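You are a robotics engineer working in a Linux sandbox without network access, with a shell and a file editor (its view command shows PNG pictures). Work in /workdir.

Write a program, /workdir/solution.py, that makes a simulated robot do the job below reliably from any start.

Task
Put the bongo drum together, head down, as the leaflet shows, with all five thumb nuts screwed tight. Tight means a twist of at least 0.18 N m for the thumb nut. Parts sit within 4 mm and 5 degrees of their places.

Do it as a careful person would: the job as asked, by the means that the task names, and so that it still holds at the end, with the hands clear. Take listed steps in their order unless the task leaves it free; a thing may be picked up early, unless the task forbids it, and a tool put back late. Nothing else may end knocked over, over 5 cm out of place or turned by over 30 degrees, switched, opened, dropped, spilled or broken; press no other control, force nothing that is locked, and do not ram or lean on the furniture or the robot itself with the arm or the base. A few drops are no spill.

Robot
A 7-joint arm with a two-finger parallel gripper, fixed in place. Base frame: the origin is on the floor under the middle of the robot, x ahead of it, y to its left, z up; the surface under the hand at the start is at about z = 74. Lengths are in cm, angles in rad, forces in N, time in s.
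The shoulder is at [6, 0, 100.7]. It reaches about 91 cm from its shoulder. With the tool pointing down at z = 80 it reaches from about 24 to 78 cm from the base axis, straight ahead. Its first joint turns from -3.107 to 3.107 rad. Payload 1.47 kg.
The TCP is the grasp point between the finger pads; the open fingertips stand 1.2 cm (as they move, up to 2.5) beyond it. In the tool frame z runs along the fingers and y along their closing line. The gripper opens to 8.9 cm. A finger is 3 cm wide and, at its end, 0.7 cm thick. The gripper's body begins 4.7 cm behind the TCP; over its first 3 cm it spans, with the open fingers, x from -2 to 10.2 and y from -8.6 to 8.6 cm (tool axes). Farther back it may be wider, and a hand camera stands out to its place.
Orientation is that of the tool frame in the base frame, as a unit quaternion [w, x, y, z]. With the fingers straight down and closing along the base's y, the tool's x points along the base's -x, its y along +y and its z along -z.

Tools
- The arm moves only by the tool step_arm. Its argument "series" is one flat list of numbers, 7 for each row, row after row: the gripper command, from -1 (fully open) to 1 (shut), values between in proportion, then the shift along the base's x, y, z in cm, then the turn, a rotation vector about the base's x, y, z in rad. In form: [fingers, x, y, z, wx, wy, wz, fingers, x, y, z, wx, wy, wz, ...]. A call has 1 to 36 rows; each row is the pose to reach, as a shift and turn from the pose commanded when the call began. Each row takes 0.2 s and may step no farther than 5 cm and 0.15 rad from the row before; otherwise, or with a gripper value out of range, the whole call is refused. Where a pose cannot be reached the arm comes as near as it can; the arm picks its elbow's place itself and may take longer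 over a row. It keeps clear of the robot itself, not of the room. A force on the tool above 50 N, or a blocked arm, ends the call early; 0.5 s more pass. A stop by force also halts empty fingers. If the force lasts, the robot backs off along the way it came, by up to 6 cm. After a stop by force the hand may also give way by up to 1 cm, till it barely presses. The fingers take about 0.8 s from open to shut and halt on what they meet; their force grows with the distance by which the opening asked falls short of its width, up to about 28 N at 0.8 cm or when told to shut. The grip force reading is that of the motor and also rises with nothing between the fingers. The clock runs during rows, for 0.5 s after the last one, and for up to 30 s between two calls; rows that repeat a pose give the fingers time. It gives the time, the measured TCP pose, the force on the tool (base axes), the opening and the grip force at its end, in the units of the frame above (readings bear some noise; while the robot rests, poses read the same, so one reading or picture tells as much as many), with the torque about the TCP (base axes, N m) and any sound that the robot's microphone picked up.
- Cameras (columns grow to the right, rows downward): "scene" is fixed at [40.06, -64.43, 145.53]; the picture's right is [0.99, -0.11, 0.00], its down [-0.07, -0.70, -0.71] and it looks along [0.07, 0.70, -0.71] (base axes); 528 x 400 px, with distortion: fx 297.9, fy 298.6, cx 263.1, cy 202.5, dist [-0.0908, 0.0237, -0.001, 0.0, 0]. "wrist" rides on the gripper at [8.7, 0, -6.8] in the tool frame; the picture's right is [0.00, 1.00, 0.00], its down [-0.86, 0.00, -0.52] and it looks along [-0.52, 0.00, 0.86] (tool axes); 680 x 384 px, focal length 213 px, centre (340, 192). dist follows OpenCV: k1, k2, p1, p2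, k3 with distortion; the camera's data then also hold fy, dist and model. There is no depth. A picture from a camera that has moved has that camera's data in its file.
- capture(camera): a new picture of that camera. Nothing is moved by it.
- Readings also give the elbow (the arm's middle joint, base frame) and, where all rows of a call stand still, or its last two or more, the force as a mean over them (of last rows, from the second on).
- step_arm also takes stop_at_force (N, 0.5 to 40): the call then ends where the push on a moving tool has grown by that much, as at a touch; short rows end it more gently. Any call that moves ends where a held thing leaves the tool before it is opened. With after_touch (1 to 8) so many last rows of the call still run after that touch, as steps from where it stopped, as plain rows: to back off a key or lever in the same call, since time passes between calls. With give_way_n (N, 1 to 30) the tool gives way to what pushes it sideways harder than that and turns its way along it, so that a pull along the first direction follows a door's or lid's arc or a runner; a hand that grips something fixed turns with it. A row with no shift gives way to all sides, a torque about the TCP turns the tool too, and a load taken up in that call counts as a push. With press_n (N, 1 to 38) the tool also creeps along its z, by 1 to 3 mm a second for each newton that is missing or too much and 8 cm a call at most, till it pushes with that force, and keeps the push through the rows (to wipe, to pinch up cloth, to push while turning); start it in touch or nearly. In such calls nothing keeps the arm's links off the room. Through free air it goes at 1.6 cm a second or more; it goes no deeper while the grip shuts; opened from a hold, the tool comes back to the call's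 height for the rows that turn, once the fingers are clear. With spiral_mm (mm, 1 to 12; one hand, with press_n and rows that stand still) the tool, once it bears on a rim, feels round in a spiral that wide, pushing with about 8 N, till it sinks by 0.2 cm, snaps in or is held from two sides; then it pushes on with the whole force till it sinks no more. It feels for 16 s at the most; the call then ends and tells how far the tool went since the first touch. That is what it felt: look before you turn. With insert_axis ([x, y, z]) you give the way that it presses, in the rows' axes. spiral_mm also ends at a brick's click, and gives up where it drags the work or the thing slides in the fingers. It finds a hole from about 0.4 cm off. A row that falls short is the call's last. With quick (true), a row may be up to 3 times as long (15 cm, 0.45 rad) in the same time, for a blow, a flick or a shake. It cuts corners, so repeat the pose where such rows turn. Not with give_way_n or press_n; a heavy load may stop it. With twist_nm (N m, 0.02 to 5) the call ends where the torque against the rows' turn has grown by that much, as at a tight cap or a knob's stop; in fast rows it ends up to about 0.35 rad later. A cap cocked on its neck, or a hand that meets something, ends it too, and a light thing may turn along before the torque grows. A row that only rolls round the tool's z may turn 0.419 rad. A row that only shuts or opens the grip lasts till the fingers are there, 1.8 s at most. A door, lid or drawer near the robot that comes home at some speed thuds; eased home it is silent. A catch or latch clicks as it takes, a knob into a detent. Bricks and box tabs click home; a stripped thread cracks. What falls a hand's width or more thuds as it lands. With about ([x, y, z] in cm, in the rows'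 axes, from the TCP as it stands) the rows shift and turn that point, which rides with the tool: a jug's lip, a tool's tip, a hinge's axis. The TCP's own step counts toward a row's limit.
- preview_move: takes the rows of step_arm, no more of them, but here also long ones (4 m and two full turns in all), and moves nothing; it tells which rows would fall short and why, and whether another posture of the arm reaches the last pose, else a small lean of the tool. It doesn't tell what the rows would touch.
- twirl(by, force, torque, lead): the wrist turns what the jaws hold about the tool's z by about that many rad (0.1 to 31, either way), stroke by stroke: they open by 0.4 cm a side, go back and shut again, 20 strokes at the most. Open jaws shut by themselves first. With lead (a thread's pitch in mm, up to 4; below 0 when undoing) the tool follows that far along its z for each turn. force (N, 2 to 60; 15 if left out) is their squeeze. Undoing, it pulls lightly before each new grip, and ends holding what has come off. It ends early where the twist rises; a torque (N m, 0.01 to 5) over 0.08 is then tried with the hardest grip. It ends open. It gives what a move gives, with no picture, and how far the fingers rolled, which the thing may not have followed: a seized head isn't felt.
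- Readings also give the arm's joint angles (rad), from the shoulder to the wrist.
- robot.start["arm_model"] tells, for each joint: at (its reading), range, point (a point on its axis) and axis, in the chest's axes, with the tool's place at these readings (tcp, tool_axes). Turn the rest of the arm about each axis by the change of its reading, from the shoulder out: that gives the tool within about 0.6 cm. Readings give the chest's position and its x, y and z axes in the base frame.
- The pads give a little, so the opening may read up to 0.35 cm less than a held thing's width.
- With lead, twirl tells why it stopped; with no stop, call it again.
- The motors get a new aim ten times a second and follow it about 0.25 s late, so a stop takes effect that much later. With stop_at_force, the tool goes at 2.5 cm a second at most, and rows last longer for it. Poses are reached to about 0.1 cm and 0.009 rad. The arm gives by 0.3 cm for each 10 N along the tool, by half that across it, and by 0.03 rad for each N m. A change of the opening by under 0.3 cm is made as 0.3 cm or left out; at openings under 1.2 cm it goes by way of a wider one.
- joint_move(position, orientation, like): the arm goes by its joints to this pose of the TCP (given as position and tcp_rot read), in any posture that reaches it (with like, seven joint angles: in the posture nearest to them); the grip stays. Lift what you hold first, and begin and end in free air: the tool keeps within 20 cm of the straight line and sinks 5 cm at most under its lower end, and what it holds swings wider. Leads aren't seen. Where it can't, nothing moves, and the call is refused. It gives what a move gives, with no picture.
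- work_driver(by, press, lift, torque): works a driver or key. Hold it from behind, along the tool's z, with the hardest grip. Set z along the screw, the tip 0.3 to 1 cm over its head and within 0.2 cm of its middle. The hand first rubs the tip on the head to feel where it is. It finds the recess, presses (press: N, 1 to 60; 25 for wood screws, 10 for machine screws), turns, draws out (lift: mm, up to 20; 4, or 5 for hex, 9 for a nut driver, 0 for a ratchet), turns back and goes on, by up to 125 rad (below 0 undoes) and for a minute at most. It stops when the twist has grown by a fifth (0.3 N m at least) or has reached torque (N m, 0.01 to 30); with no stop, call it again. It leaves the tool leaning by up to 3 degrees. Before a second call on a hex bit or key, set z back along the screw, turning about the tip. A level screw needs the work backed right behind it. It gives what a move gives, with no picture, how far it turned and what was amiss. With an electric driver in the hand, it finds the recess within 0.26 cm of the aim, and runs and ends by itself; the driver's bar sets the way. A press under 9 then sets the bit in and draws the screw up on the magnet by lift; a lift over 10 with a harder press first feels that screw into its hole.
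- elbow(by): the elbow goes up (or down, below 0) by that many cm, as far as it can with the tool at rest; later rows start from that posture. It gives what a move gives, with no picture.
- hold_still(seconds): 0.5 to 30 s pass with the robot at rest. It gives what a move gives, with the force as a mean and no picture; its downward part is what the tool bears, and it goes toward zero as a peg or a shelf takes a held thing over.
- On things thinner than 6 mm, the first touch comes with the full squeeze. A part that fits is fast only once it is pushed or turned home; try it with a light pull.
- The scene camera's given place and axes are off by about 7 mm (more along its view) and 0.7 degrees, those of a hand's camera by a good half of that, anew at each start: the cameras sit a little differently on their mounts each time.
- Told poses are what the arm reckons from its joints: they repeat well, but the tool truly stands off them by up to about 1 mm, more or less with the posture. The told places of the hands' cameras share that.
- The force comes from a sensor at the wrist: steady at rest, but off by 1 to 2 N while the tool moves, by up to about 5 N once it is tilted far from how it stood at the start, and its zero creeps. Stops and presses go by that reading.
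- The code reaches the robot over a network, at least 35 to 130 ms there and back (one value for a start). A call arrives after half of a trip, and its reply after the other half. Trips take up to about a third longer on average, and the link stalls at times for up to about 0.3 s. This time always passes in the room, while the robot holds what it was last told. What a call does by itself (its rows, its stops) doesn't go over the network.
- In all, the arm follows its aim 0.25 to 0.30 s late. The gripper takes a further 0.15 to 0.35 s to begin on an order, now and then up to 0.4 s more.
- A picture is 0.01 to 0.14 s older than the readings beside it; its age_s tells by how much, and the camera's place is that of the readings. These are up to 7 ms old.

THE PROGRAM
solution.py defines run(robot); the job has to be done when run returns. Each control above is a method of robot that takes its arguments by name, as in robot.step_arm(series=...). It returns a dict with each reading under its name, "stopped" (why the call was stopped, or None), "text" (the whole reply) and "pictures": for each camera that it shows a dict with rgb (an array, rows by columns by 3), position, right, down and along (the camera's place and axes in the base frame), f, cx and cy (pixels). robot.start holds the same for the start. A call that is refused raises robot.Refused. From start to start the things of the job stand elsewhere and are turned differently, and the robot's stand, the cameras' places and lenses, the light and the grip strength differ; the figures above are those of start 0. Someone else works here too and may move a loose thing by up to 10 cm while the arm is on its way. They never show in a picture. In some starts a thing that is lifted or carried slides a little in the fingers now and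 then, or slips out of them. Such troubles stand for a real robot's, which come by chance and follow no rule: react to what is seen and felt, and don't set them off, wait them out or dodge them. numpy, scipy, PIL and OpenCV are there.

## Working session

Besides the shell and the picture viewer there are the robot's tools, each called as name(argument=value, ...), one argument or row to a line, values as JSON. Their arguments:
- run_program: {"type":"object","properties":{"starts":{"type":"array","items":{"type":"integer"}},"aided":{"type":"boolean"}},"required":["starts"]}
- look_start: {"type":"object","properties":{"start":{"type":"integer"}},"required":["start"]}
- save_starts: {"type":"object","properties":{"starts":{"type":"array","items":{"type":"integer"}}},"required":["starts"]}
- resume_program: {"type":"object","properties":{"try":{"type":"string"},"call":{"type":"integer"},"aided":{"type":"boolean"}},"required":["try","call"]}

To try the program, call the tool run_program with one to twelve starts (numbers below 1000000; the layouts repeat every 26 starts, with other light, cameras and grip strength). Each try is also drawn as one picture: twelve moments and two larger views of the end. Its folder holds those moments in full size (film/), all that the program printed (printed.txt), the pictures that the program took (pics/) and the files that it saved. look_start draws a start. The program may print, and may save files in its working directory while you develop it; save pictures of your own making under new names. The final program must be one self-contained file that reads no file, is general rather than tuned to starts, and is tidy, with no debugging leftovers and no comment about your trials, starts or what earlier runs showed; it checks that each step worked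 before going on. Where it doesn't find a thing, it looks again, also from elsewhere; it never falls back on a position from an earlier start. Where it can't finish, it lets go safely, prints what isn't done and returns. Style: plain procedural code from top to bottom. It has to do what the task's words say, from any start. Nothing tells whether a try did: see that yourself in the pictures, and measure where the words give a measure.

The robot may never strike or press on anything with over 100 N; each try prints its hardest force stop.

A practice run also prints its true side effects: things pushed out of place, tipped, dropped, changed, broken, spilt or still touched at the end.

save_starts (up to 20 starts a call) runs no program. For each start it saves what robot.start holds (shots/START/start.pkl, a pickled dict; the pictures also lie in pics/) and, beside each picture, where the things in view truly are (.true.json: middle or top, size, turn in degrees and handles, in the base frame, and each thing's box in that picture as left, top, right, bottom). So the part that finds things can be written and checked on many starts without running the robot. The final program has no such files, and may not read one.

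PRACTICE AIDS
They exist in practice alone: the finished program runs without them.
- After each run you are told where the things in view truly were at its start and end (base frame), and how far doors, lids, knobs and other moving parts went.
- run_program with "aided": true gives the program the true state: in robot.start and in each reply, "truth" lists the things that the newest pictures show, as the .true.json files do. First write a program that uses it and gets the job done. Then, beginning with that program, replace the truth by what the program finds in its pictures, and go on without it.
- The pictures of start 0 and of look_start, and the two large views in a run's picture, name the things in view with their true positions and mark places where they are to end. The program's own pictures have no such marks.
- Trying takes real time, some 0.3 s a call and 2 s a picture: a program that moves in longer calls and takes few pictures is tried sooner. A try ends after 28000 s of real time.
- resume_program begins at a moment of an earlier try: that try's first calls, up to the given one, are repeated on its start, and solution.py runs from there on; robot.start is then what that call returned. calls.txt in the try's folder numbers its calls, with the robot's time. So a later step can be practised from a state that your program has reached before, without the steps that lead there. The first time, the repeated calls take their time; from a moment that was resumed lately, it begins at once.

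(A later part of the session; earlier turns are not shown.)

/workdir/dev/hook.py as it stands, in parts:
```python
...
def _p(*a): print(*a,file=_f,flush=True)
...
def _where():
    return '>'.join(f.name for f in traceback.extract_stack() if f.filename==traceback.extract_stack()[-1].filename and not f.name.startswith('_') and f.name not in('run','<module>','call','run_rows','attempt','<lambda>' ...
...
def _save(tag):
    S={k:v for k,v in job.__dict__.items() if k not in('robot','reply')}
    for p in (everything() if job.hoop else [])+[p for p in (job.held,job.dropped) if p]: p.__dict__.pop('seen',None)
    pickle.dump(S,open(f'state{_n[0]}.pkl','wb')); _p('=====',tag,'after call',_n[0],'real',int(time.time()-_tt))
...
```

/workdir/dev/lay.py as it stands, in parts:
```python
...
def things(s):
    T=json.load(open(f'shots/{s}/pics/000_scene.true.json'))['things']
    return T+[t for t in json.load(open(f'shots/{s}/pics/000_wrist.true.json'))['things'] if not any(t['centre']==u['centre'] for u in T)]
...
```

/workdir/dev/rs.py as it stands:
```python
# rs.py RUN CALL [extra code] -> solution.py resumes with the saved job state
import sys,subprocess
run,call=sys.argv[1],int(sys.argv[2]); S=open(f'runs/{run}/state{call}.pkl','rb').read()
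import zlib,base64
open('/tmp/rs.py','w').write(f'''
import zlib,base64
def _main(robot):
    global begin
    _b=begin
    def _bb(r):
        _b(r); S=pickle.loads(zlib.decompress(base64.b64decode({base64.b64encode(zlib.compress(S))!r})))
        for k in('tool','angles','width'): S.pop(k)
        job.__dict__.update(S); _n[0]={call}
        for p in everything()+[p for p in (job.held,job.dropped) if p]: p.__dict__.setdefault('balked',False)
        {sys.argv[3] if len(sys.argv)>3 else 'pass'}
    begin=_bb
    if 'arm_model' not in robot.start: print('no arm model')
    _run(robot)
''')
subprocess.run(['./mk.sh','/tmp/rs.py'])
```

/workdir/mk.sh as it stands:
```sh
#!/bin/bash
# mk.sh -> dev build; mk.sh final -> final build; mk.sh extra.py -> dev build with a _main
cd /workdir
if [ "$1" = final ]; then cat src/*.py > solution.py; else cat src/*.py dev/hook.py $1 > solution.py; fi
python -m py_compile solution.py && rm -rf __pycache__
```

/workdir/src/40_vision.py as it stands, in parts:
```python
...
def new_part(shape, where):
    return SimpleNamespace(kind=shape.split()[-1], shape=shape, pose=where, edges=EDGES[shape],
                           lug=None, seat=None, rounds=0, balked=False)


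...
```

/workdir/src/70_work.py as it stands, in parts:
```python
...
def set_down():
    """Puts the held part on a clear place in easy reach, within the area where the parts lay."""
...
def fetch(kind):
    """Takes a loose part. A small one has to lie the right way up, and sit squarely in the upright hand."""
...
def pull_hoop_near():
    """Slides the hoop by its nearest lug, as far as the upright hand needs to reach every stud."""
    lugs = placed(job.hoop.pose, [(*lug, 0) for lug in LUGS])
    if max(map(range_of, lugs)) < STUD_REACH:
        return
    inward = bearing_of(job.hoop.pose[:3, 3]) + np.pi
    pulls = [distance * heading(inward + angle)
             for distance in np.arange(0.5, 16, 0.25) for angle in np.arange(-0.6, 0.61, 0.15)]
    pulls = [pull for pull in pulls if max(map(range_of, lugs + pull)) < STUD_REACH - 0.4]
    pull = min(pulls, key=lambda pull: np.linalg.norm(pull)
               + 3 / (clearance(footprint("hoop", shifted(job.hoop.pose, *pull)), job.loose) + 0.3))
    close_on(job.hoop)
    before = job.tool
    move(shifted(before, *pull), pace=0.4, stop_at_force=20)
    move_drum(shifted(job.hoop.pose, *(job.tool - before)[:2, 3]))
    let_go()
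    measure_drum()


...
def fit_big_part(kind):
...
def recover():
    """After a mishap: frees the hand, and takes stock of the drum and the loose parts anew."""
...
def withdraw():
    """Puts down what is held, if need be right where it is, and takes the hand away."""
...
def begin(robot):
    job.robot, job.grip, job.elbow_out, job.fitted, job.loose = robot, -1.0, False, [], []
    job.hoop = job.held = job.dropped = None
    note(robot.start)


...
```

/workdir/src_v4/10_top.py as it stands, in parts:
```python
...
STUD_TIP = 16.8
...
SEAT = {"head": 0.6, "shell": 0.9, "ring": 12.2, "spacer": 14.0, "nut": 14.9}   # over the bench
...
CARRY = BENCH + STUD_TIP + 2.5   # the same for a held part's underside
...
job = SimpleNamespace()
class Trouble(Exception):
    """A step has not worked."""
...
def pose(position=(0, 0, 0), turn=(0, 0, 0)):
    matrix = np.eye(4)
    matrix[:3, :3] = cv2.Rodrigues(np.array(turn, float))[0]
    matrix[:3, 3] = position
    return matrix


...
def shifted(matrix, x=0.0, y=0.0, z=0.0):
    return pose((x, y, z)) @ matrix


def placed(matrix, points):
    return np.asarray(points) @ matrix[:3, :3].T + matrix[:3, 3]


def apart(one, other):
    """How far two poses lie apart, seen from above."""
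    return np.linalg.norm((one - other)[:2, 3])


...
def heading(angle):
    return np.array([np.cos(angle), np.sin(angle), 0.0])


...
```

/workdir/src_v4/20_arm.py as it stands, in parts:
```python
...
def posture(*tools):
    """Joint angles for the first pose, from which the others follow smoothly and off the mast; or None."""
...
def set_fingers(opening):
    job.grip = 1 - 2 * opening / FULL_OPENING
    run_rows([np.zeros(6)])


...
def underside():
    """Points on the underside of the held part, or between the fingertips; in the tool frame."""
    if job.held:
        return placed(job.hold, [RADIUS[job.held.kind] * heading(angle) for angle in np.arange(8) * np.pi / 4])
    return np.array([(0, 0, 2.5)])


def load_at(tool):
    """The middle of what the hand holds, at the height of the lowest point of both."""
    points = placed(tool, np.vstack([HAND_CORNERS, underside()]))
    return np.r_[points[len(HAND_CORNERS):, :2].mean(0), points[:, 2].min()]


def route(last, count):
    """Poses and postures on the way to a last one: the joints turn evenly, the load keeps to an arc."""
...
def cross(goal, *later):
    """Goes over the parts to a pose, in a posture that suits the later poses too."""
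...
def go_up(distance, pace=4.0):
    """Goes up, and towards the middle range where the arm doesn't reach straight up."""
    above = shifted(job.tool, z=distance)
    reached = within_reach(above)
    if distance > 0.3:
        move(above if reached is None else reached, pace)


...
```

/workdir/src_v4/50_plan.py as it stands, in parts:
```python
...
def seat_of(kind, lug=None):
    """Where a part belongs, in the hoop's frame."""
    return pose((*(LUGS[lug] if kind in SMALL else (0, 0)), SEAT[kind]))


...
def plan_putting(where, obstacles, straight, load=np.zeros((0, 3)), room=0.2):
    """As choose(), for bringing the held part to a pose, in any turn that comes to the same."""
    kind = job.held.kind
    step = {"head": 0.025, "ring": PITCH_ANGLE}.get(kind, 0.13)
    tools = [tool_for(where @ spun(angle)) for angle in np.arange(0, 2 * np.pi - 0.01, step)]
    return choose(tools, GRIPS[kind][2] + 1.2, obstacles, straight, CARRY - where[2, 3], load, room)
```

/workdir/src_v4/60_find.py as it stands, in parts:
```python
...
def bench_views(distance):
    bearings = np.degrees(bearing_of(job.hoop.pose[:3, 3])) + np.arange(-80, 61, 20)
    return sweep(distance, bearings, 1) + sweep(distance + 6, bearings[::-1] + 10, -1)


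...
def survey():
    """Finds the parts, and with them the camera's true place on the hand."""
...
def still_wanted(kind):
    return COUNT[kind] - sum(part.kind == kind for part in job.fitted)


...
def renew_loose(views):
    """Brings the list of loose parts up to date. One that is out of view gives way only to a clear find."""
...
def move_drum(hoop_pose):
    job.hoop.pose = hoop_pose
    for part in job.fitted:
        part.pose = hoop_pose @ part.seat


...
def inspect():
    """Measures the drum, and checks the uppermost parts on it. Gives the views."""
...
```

resume_program(
  try="020_start49",
  call=549,
  aided=true,
)

```text
start 49: the program ran to its end; ended at 2108 s after 157 calls; force stops 0; side effects: none; picture: runs/021_start49/film.png
truly, at the start (base frame, cm): drum hoop middle [14.9, 53.9, 82.4], turned 6.0 degrees; drum head middle [-11.9, 39.8, 74.9], turned 104.0 degrees; drum shell middle [-17.7, 61.2, 80.2], turned 0.0 degrees; bottom ring middle [43.4, 60.3, 74.9], turned 4.0 degrees; lug spacer middle [28.2, 35.7, 74.4], turned -23.0 degrees; lug spacer middle [55.1, 46.0, 74.4], turned 12.0 degrees; lug spacer middle [52.8, 36.3, 74.4], turned -141.0 degrees; lug spacer middle [31.7, 43.9, 74.4], turned 126.0 degrees; lug spacer middle [47.3, 35.2, 74.4], turned -76.0 degrees; thumb nut middle [2.7, 39.1, 74.7], turned 5.0 degrees; thumb nut middle [43.6, 41.6, 74.7], turned 7.0 degrees; thumb nut middle [9.0, 33.4, 74.7], turned 61.0 degrees; thumb nut middle [15.5, 34.5, 74.7], turned -172.0 degrees; thumb nut middle [51.0, 41.2, 74.7], turned -6.0 degrees
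truly, at the end (base frame, cm): drum hoop middle [14.8, 53.9, 82.4], turned 4.0 degrees; drum head middle [14.7, 53.1, 75.5], turned 85.0 degrees; drum shell middle [14.7, 53.0, 81.1], turned -32.0 degrees; bottom ring middle [14.7, 54.0, 87.1], turned 4.0 degrees; lug spacer middle [24.4, 57.1, 88.5], turned -26.0 degrees; lug spacer middle [21.5, 45.2, 88.5], turned -164.0 degrees; lug spacer middle [14.1, 63.4, 88.5], turned -151.0 degrees; thumb nut middle [14.0, 63.4, 89.7], turned -83.0 degrees; thumb nut middle [9.4, 44.2, 89.7], turned -40.0 degrees; thumb nut middle [21.5, 45.1, 89.7], turned 12.0 degrees; thumb nut middle [4.7, 55.5, 89.7], turned 131.0 degrees; thumb nut middle [24.4, 57.0, 89.7], turned 40.0 degrees; leaflet middle [3.4, 83.1, 87.3], turned -6.0 degrees
The drum is together, and its nuts are tight.
```

```bash
cd /workdir; dev/lg 021_start49 560 640 160 | grep "feel_down\|TROUBLE\|=====\|fitW.* 1 at\|twirl" | cut -c1-160 | head -30; grep -c . runs/021_start49/out.txt; ls runs/021_start49/film
```

```text
561 on>close_on>feel_down>move <4.0N> t 1636.0 [22.96, 40.07, 76.91] F [0.1, 0.3, -0.4] w 4.39 q [0.04, 0.48, 1.0, 2.4, -0.44, 0.49, 2.04] 
570 er>set_down>feel_down>move <3.0N> t 1660.5 [32.53, 40.86, 77.95] F [0.0, 0.0, 0.3] w 2.65 q [0.48, 1.24, 0.65, 0.99, -0.09, 1.92, -2.49] stopped in row 11: 
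 fitW standing nut 1 at [31.57 40.54 74.] tilt [0. 0.] d [0.03 -0.02 -0.] [0. 0. 0.] agree [0.79 53.]
588 ke>close_on>feel_down>move <4.0N> t 1691.9 [31.65, 40.54, 77.08] F [0.0, 0.5, -0.3] w 4.36 q [0.03, 0.65, 1.01, 2.15, -0.82, 0.79, 1.17] 
594 er>set_down>feel_down>move <3.0N> t 1708.9 [31.85, 41.2, 76.9] F [-0.4, 0.3, 1.0] w 2.59 q [0.4, 1.1, 0.95, 1.38, -0.67, 1.7, 0.42] stopped in row 11: TOUCH
 fitW nut 1 at [31.95 41.4 74.] tilt [-0. 0.] d [0.04 0.04 0.] [0. 0. -0.] agree [0.79 79.]
 fitW upturned nut 1 at [31.95 41.27 74.] tilt [-0. 0.] d [0.04 -0.1 0.] [-0. -0. 0.] agree [0.5 105.]
611 ke>close_on>feel_down>move <4.0N> t 1740.0 [32.02, 41.43, 76.76] F [0.2, 0.6, -0.4] w 4.39 q [0.06, 0.69, 0.99, 2.11, -0.83, 0.8, -0.1] 
 fitW hoop 1 at [15.1 53.23 74.] tilt [0. -0.] d [0.07 0.03 -0.] [-0. 0. 0.] agree [0.79 342.]
 fitW hoop 1 at [15.1 53.23 74.] tilt [0. -0.] d [-0.01 -0. 0.] [-0. -0. 0.] agree [0.77 279.]
621 >lower_onto>feel_down>move <3.0N> t 1750.5 [9.7, 44.36, 92.33] F [0.1, 1.8, -2.6] w 2.59 q [-0.11, 0.43, 1.7, 2.19, -0.49, 1.05, -0.05] stopped in row 5: TO
622 twirl fit_nut>screw_tight {'by': 31, 'force': 15, 'torque': 0.26, 'lead': 1.25} t 1816.2 [9.44, 44.26, 91.99] F [0.4, 0.9, -0.1] w 3.89 q [-0.45, 0.11, 1.96
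623 twirl fit_nut>screw_tight {'by': 31, 'force': 15, 'torque': 0.26, 'lead': 1.25} t 1878.1 [9.13, 44.3, 91.66] F [0.2, 0.6, -0.2] w 3.89 q [-0.37, 0.07, 1.89,
624 twirl fit_nut>screw_tight {'by': 31, 'force': 15, 'torque': 0.26, 'lead': 1.25} t 1912.6 [9.15, 44.39, 91.47] F [0.4, 0.5, 0.1] w 3.89 q [0.01, 0.7, 1.69, 2
===== ('tighten', 0) after call 634 real 2569
 fitW hoop 1 at [14.73 53.05 74.] tilt [0. -0.] d [-0.06 -0.01 -0.] [0. 0. 0.1] agree [0.78 368.]
639 tighten>feel_down>move <4.0N> t 1936.5 [24.41, 56.98, 91.85] F [0.2, 0.4, -0.1] w 4.36 q [0.65, 0.62, 0.82, 1.52, -0.47, 1.21, -0.17] 
640 twirl tighten>screw_tight {'by': 31, 'force': 15, 'torque': 0.26, 'lead': 1.25} t 1951.9 [24.4, 57.01, 91.86] F [0.2, 0.5, -0.1] w 4.25 q [0.65, 0.62, 0.81,
221
00_0s.png
01_46s.png
02_109s.png
03_188s.png
04_271s.png
05_423s.png
06_636s.png
07_1007s.png
08_1195s.png
09_1498s.png
10_1750s.png
11_2108s.png
```

View /workdir/runs/021_start49/film.png

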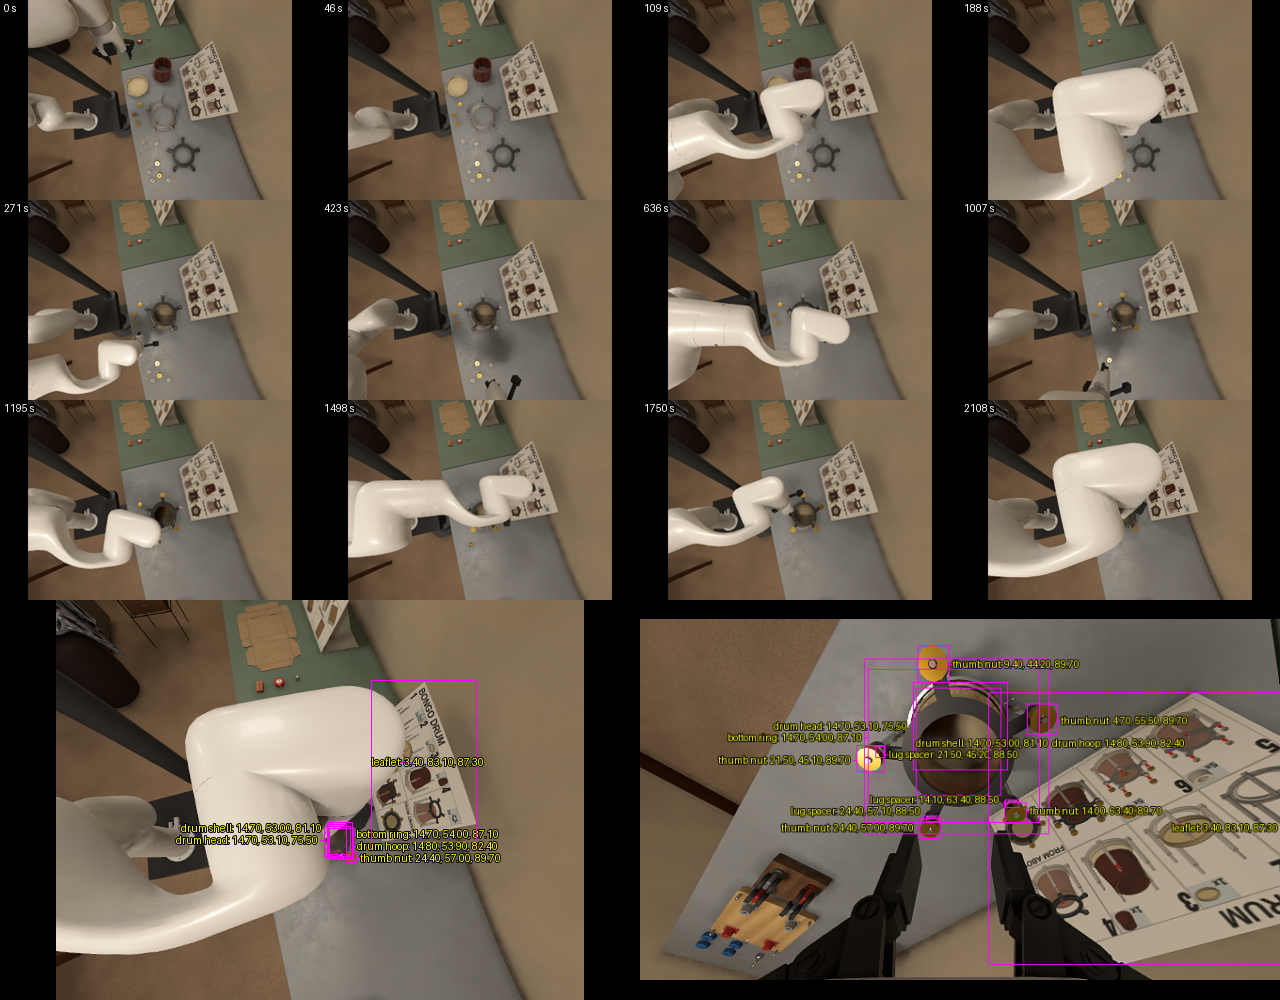

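```bash
cd /workdir && sed -i 's/for distance in np.arange(0.5, 16, 0.25) for angle/for distance in np.arange(0.5, 25, 0.25) for angle/' src/70_work.py && python - <<'E'
import sys; sys.path.insert(0,'dev')
from lay import things
H={s:[t for t in things(s) if t['name']=='drum hoop'][0]['centre'][:2] for s in range(26)}
open('dev/x5.py','w').write('''
# stress test of the recovery: lets parts go in mid-air
_H=%r
_real_print=print
def print(*a,**k): _p(*a)
def _drop(above,tool,share):
    go_up(CARRY - placed(job.tool, underside())[:, 2].min(), pace=3.0)
    if share>0.1:
        stops=route(posture(above,tool),10); cross(stops[min(int(share*10),len(stops))-1][0])
    at=load_at(job.tool); _p('DROP',job.held.kind,'share',round(share,2),'at',at,'axis',round(np.linalg.norm((at-job.hoop.pose[:3,3])[:2]),1))
    set_fingers(job.width+0.6); set_fingers(0)
def _try(step,limit=7):
    for k in range(limit):
        try:
            if k or job.dropped: recover()
            step(); return k
        except (Trouble,job.robot.Refused) as t:
            _p('   trouble:',t)
            if 'LOST' in str(t): break
    return None
def _main(robot):
    global carry,next_loose
    begin(robot); survey(); lay=min(_H,key=lambda s:np.linalg.norm(job.hoop.pose[:2,3]-_H[s])); rng=np.random.default_rng(lay)
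    carry0,next0=carry,next_loose; big=lay in (1,6,10); todo=[]
    def carry(tool,above):
        if todo and 'bring>' in _where()+'>' and 'set_down' not in _where():
            what=todo.pop(0)
            if what=='shift':
                a=rng.uniform(0,6.28); d=rng.uniform(2,9); _p('SHIFT',job.held.kind,round(d,1)); move_drum(shifted(job.hoop.pose,*d*heading(a)))
            else: _drop(above,tool,what)
        carry0(tool,above)
    for kind in ('head','shell','ring'):
        todo[:]=[0,0.4,0.7] if big else ['shift']*(('head','shell','ring')[lay%%3]==kind)
        def step():
            if still_wanted(kind): fit_big_part(kind)
            inspect()
        k=_try(step,12); _p('RESULT big',kind,k)
        if k is None: withdraw(); return _real_print('gave up at',kind)
    carry=carry0; others=[]; res=[]; t0=time.time()
    def next_loose(kind):
        for distance in (46,58,None):
            parts=[p for p in job.loose if p.kind==kind and all(apart(p.pose,o)>1.2 for o in others)]
            if parts: _p('TARGET',parts[0].shape,parts[0].pose[:2,3],'axis',round(apart(parts[0].pose,job.hoop.pose),1)); return parts[0] if others else next0(kind)
            if distance: renew_loose(bench_views(distance))
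        raise Trouble('LOST')
    trial=0
    while time.time()-_tt<4300:
        kind='spacer' if trial//2%%3==1 else 'nut'
        try:
            if job.held and job.held.kind!=kind: set_down()
        except Trouble: pass
        if not job.held or job.held.kind!=kind:
            others[:]=[]
            if _try(lambda:fetch(kind),3) is None: break
        lug=int(rng.integers(5)); part=job.held; part.lug,part.seat=lug,seat_of(kind,lug); others[:]=[p.pose for p in job.loose]; _save(('drop',))
        try: _drop(*plan_putting(job.hoop.pose@part.seat,[new_part("lugs", job.hoop.pose)],STUD_TIP+1.0-SEAT[kind])[::-1],0 if rng.random()<0.5 else rng.uniform(0.1,0.85))
        except (Trouble,robot.Refused): pass
        k=_try(lambda:fetch(kind),4); _p('RESULT',kind,k); res.append(kind[0]+str(k)); trial+=1
        if k is None: job.loose=[p for p in job.loose if any(apart(p.pose,o)<1.2 for o in others)]
    withdraw(); _real_print(*res)
'''%H)
E
./mk.sh dev/x5.py && cat > /tmp/chk.py <<'E'
import traceback
src=open('/workdir/dev/hook.py').read()
print([l for l in src.split('\n') if 'extract_stack' in l][0][:400])
E
python /tmp/chk.py
```

```text
    return '>'.join(f.name for f in traceback.extract_stack() if f.filename==traceback.extract_stack()[-1].filename and not f.name.startswith('_') and f.name not in('run','<module>','call','run_rows','attempt','<lambda>'))[-30:]
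```

```bash
cd /workdir; ls; cat mk.sh; wc -l src/*.py dev/x5.py dev/hook.py; ls runs | tail -20
```

```text
dev
mk.sh
mont.py
pics
runs
shots
solution.py
src
src_v1
src_v2
src_v3
src_v3a
src_v4
start0
survey.py
#!/bin/bash
# mk.sh -> dev build; mk.sh final -> final build; mk.sh extra.py -> dev build with a _main
cd /workdir
if [ "$1" = final ]; then cat src/*.py > solution.py; else cat src/*.py dev/hook.py $1 > solution.py; fi
python -m py_compile solution.py && rm -rf __pycache__
  158 src/10_top.py
  195 src/20_arm.py
  111 src/30_shapes.py
  254 src/40_vision.py
  118 src/50_plan.py
  236 src/60_find.py
  326 src/70_work.py
   60 dev/x5.py
   64 dev/hook.py
 1522 total
019_start24
019_start3
019_start4
019_start5
019_start7
019_start8
019_start9
020_start37
020_start38
020_start40
020_start41
020_start42
020_start43
020_start44
020_start45
020_start46
020_start47
020_start48
020_start49
021_start49
```

```bash
cd /workdir; cat dev/x5.py; cat dev/hook.py
```

```text
# stress test of the recovery: lets parts go in mid-air
_H={0: [46.5, 30.3], 1: [32.8, 34.9], 2: [23.0, 56.0], 3: [13.5, 51.6], 4: [48.8, -11.3], 5: [23.4, 50.7], 6: [46.4, -4.4], 7: [6.2, 46.0], 8: [11.0, 62.0], 9: [24.0, 52.8], 10: [17.7, 50.4], 11: [51.7, 29.4], 12: [11.7, 56.2], 13: [12.4, 56.2], 14: [20.0, 47.3], 15: [44.1, -4.6], 16: [46.1, 38.8], 17: [42.8, -14.2], 18: [25.4, 48.7], 19: [59.5, 31.5], 20: [11.0, 49.1], 21: [46.4, -6.8], 22: [17.7, 51.0], 23: [14.9, 53.9], 24: [3.7, 54.2], 25: [42.8, -14.0]}
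_real_print=print
def print(*a,**k): _p(*a)
def _drop(above,tool,share):
    go_up(CARRY - placed(job.tool, underside())[:, 2].min(), pace=3.0)
    if share>0.1:
        stops=route(posture(above,tool),10); cross(stops[min(int(share*10),len(stops))-1][0])
    at=load_at(job.tool); _p('DROP',job.held.kind,'share',round(share,2),'at',at,'axis',round(np.linalg.norm((at-job.hoop.pose[:3,3])[:2]),1))
    set_fingers(job.width+0.6); set_fingers(0)
def _try(step,limit=7):
    for k in range(limit):
        try:
            if k or job.dropped: recover()
            step(); return k
        except (Trouble,job.robot.Refused) as t:
            _p('   trouble:',t)
            if 'LOST' in str(t): break
    return None
def _main(robot):
    global carry,next_loose
    begin(robot); survey(); lay=min(_H,key=lambda s:np.linalg.norm(job.hoop.pose[:2,3]-_H[s])); rng=np.random.default_rng(lay)
    carry0,next0=carry,next_loose; big=lay in (1,6,10); todo=[]
    def carry(tool,above):
        if todo and 'bring>' in _where()+'>' and 'set_down' not in _where():
            what=todo.pop(0)
            if what=='shift':
                a=rng.uniform(0,6.28); d=rng.uniform(2,9); _p('SHIFT',job.held.kind,round(d,1)); move_drum(shifted(job.hoop.pose,*d*heading(a)))
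            else: _drop(above,tool,what)
        carry0(tool,above)
    for kind in ('head','shell','ring'):
        todo[:]=[0,0.4,0.7] if big else ['shift']*(('head','shell','ring')[lay%3]==kind)
        def step():
            if still_wanted(kind): fit_big_part(kind)
            inspect()
        k=_try(step,12); _p('RESULT big',kind,k)
        if k is None: withdraw(); return _real_print('gave up at',kind)
    carry=carry0; others=[]; res=[]; t0=time.time()
    def next_loose(kind):
        for distance in (46,58,None):
            parts=[p for p in job.loose if p.kind==kind and all(apart(p.pose,o)>1.2 for o in others)]
            if parts: _p('TARGET',parts[0].shape,parts[0].pose[:2,3],'axis',round(apart(parts[0].pose,job.hoop.pose),1)); return parts[0] if others else next0(kind)
            if distance: renew_loose(bench_views(distance))
        raise Trouble('LOST')
    trial=0
    while time.time()-_tt<4300:
        kind='spacer' if trial//2%3==1 else 'nut'
        try:
            if job.held and job.held.kind!=kind: set_down()
        except Trouble: pass
        if not job.held or job.held.kind!=kind:
            others[:]=[]
            if _try(lambda:fetch(kind),3) is None: break
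        lug=int(rng.integers(5)); part=job.held; part.lug,part.seat=lug,seat_of(kind,lug); others[:]=[p.pose for p in job.loose]; _save(('drop',))
        try: _drop(*plan_putting(job.hoop.pose@part.seat,[new_part("lugs", job.hoop.pose)],STUD_TIP+1.0-SEAT[kind])[::-1],0 if rng.random()<0.5 else rng.uniform(0.1,0.85))
        except (Trouble,robot.Refused): pass
        k=_try(lambda:fetch(kind),4); _p('RESULT',kind,k); res.append(kind[0]+str(k)); trial+=1
        if k is None: job.loose=[p for p in job.loose if any(apart(p.pose,o)<1.2 for o in others)]
    withdraw(); _real_print(*res)


# ================= DEV HOOK (not part of the final program)
import pickle,traceback,time,sys
np.set_printoptions(suppress=True,linewidth=220,precision=2)
_f=open('out.txt','w'); _LOG=[]; _n=[0]; _last=[None]; _depth=[0]; _truth=[]
def _p(*a): print(*a,file=_f,flush=True)
def _v(M): return np.r_[M[:3,3],np.degrees(turn_between(np.eye(4),M))]
def _where():
    return '>'.join(f.name for f in traceback.extract_stack() if f.filename==traceback.extract_stack()[-1].filename and not f.name.startswith('_') and f.name not in('run','<module>','call','run_rows','attempt','<lambda>'))[-30:]
class _R:
    def __init__(s,r): _last[0]=r.start; s.r=r; s.start=r.start; s.Refused=r.Refused
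    def __getattr__(s,name):
        def call(**k):
            _n[0]+=1
            try: r=getattr(s.r,name)(**k)
            except s.r.Refused as e: _p(_n[0],name,'REFUSED',e,np.round(k.get('like',[]),2)); raise
            if name=='capture':
                _LOG.append(dict(n=_n[0],where=_where(),pic=dict(r['pictures'][k['camera']],rgb=cv2.imencode('.jpg',r['pictures'][k['camera']]['rgb'],[cv2.IMWRITE_JPEG_QUALITY,98,cv2.IMWRITE_JPEG_SAMPLING_FACTOR,cv2.IMWRITE_JPEG_SAMPLING_FACTOR_444])[1]),state={a:b for a,b in _last[0].items() if a not in('pictures','truth')},truth=r.get('truth'),mount=job.mount,
                     parts=[(p.kind,p.pose) for p in (everything() if job.hoop else [])],held=(job.held.kind,job.hold) if job.held else None,fits=[],fitted=[(p.kind,p.lug,p.seat) for p in job.fitted]))
                _p(_n[0],'PIC',len(_LOG)-1,_where())
            elif name!='preview_move':
                _last[0]=r
                known={'stopped','t','position','tcp_rot','wrist_force','ft_torque','gripper_width','grip_force','joint angles','elbow','chest position','chest axes','pictures','text','truth','mean force',"joints allow a turn about the tool's z of"}
                _p(_n[0],name[:5],_where()[-26:],{a:b for a,b in k.items() if a not in('series','position','orientation','like')} or '','t',r['t'],r['position'],'F',r['wrist_force'],'T',r['ft_torque'],'w',r['gripper_width'],'q',np.round(r['joint angles'],2).tolist(),*(('like',np.round(k['like'],2).tolist()) if 'like' in k and np.abs(np.subtract(k['like'],r['joint angles'])).max()>0.3 else ()),(r['stopped'] or '').replace("the force on the tool changed by as much as was asked; the commanded pose now lies on the row's line, as far along as the tool got",'TOUCH')[:200 if name=='twirl' else 140],*(('TEXT',r['text'][-400:])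 if k.get('spiral_mm') else ()),{a:b for a,b in r.items() if a not in known and not a.startswith('stopped')} or '')
            return r
        return call
def _logged(f,wide):
    def _g(parts,views,*a,**k):
        P=[parts] if wide else parts; old=[p.pose for p in P]; _depth[0]+=1
        try: out=f(parts,views,*a,**k)
        finally: _depth[0]-=1
        if _depth[0]: return out
        for p,o in list(zip(P,old))[:4 if k.get('calibrate') else 1]:
            if 'standing' in p.shape and len(views)>1 and out<(0.7 if p.kind=='nut' else 0.42): continue
            _p('      fit'+'W'*wide,p.shape,'' if p.lug is None else f'@{p.lug}',len(views),'at',p.pose[:3,3],'tilt',np.degrees(p.pose[:2,2]).round(1),'d',(p.pose-o)[:3,3],np.degrees(turn_between(o,p.pose)).round(1),'agree',np.round(agreement(p.edges,p.pose,views),2),
               *(('hold',(np.linalg.inv(job.tool)@p.pose)[:3,3]) if p is job.held else ()))
            if _LOG: _LOG[-1]['fits'].append((p.kind,p.pose,p.edges.astype(np.float32)))
        if k.get('calibrate'): _p('      mount',_v(job.mount),[p.kind[0:2] for p in P])
        return out
    return _g
fit=_logged(fit,False); fit_widely=_logged(fit_widely,True)
_tt=time.time()
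_Tinit=Trouble.__init__
def _ti(s,*a): _Tinit(s,*a); _p('TROUBLE',*a,_where()); print('at call',_n[0],end=' ')
Trouble.__init__=_ti
def _save(tag):
    S={k:v for k,v in job.__dict__.items() if k not in('robot','reply')}
    for p in (everything() if job.hoop else [])+[p for p in (job.held,job.dropped) if p]: p.__dict__.pop('seen',None)
    pickle.dump(S,open(f'state{_n[0]}.pkl','wb')); _p('=====',tag,'after call',_n[0],'real',int(time.time()-_tt))
for _name in('fit_big_part','fit_spacer','fit_nut','tighten','recover'):
    def _w(f,name):
        def _g(*a): _save((name,)+a); return f(*a)
        return _g
    globals()[_name]=_w(globals()[_name],_name)
_run=run
def run(robot):
    try: (globals().get('_main') or _run)(_R(robot))
    except Exception: print(traceback.format_exc()[-700:])
    finally:
        pickle.dump(_LOG,open('log.pkl','wb'))
def _resume(robot,path,call):
    begin(robot); S=pickle.loads(path); S.pop('tool'); job.__dict__.update(S); _n[0]=call
```

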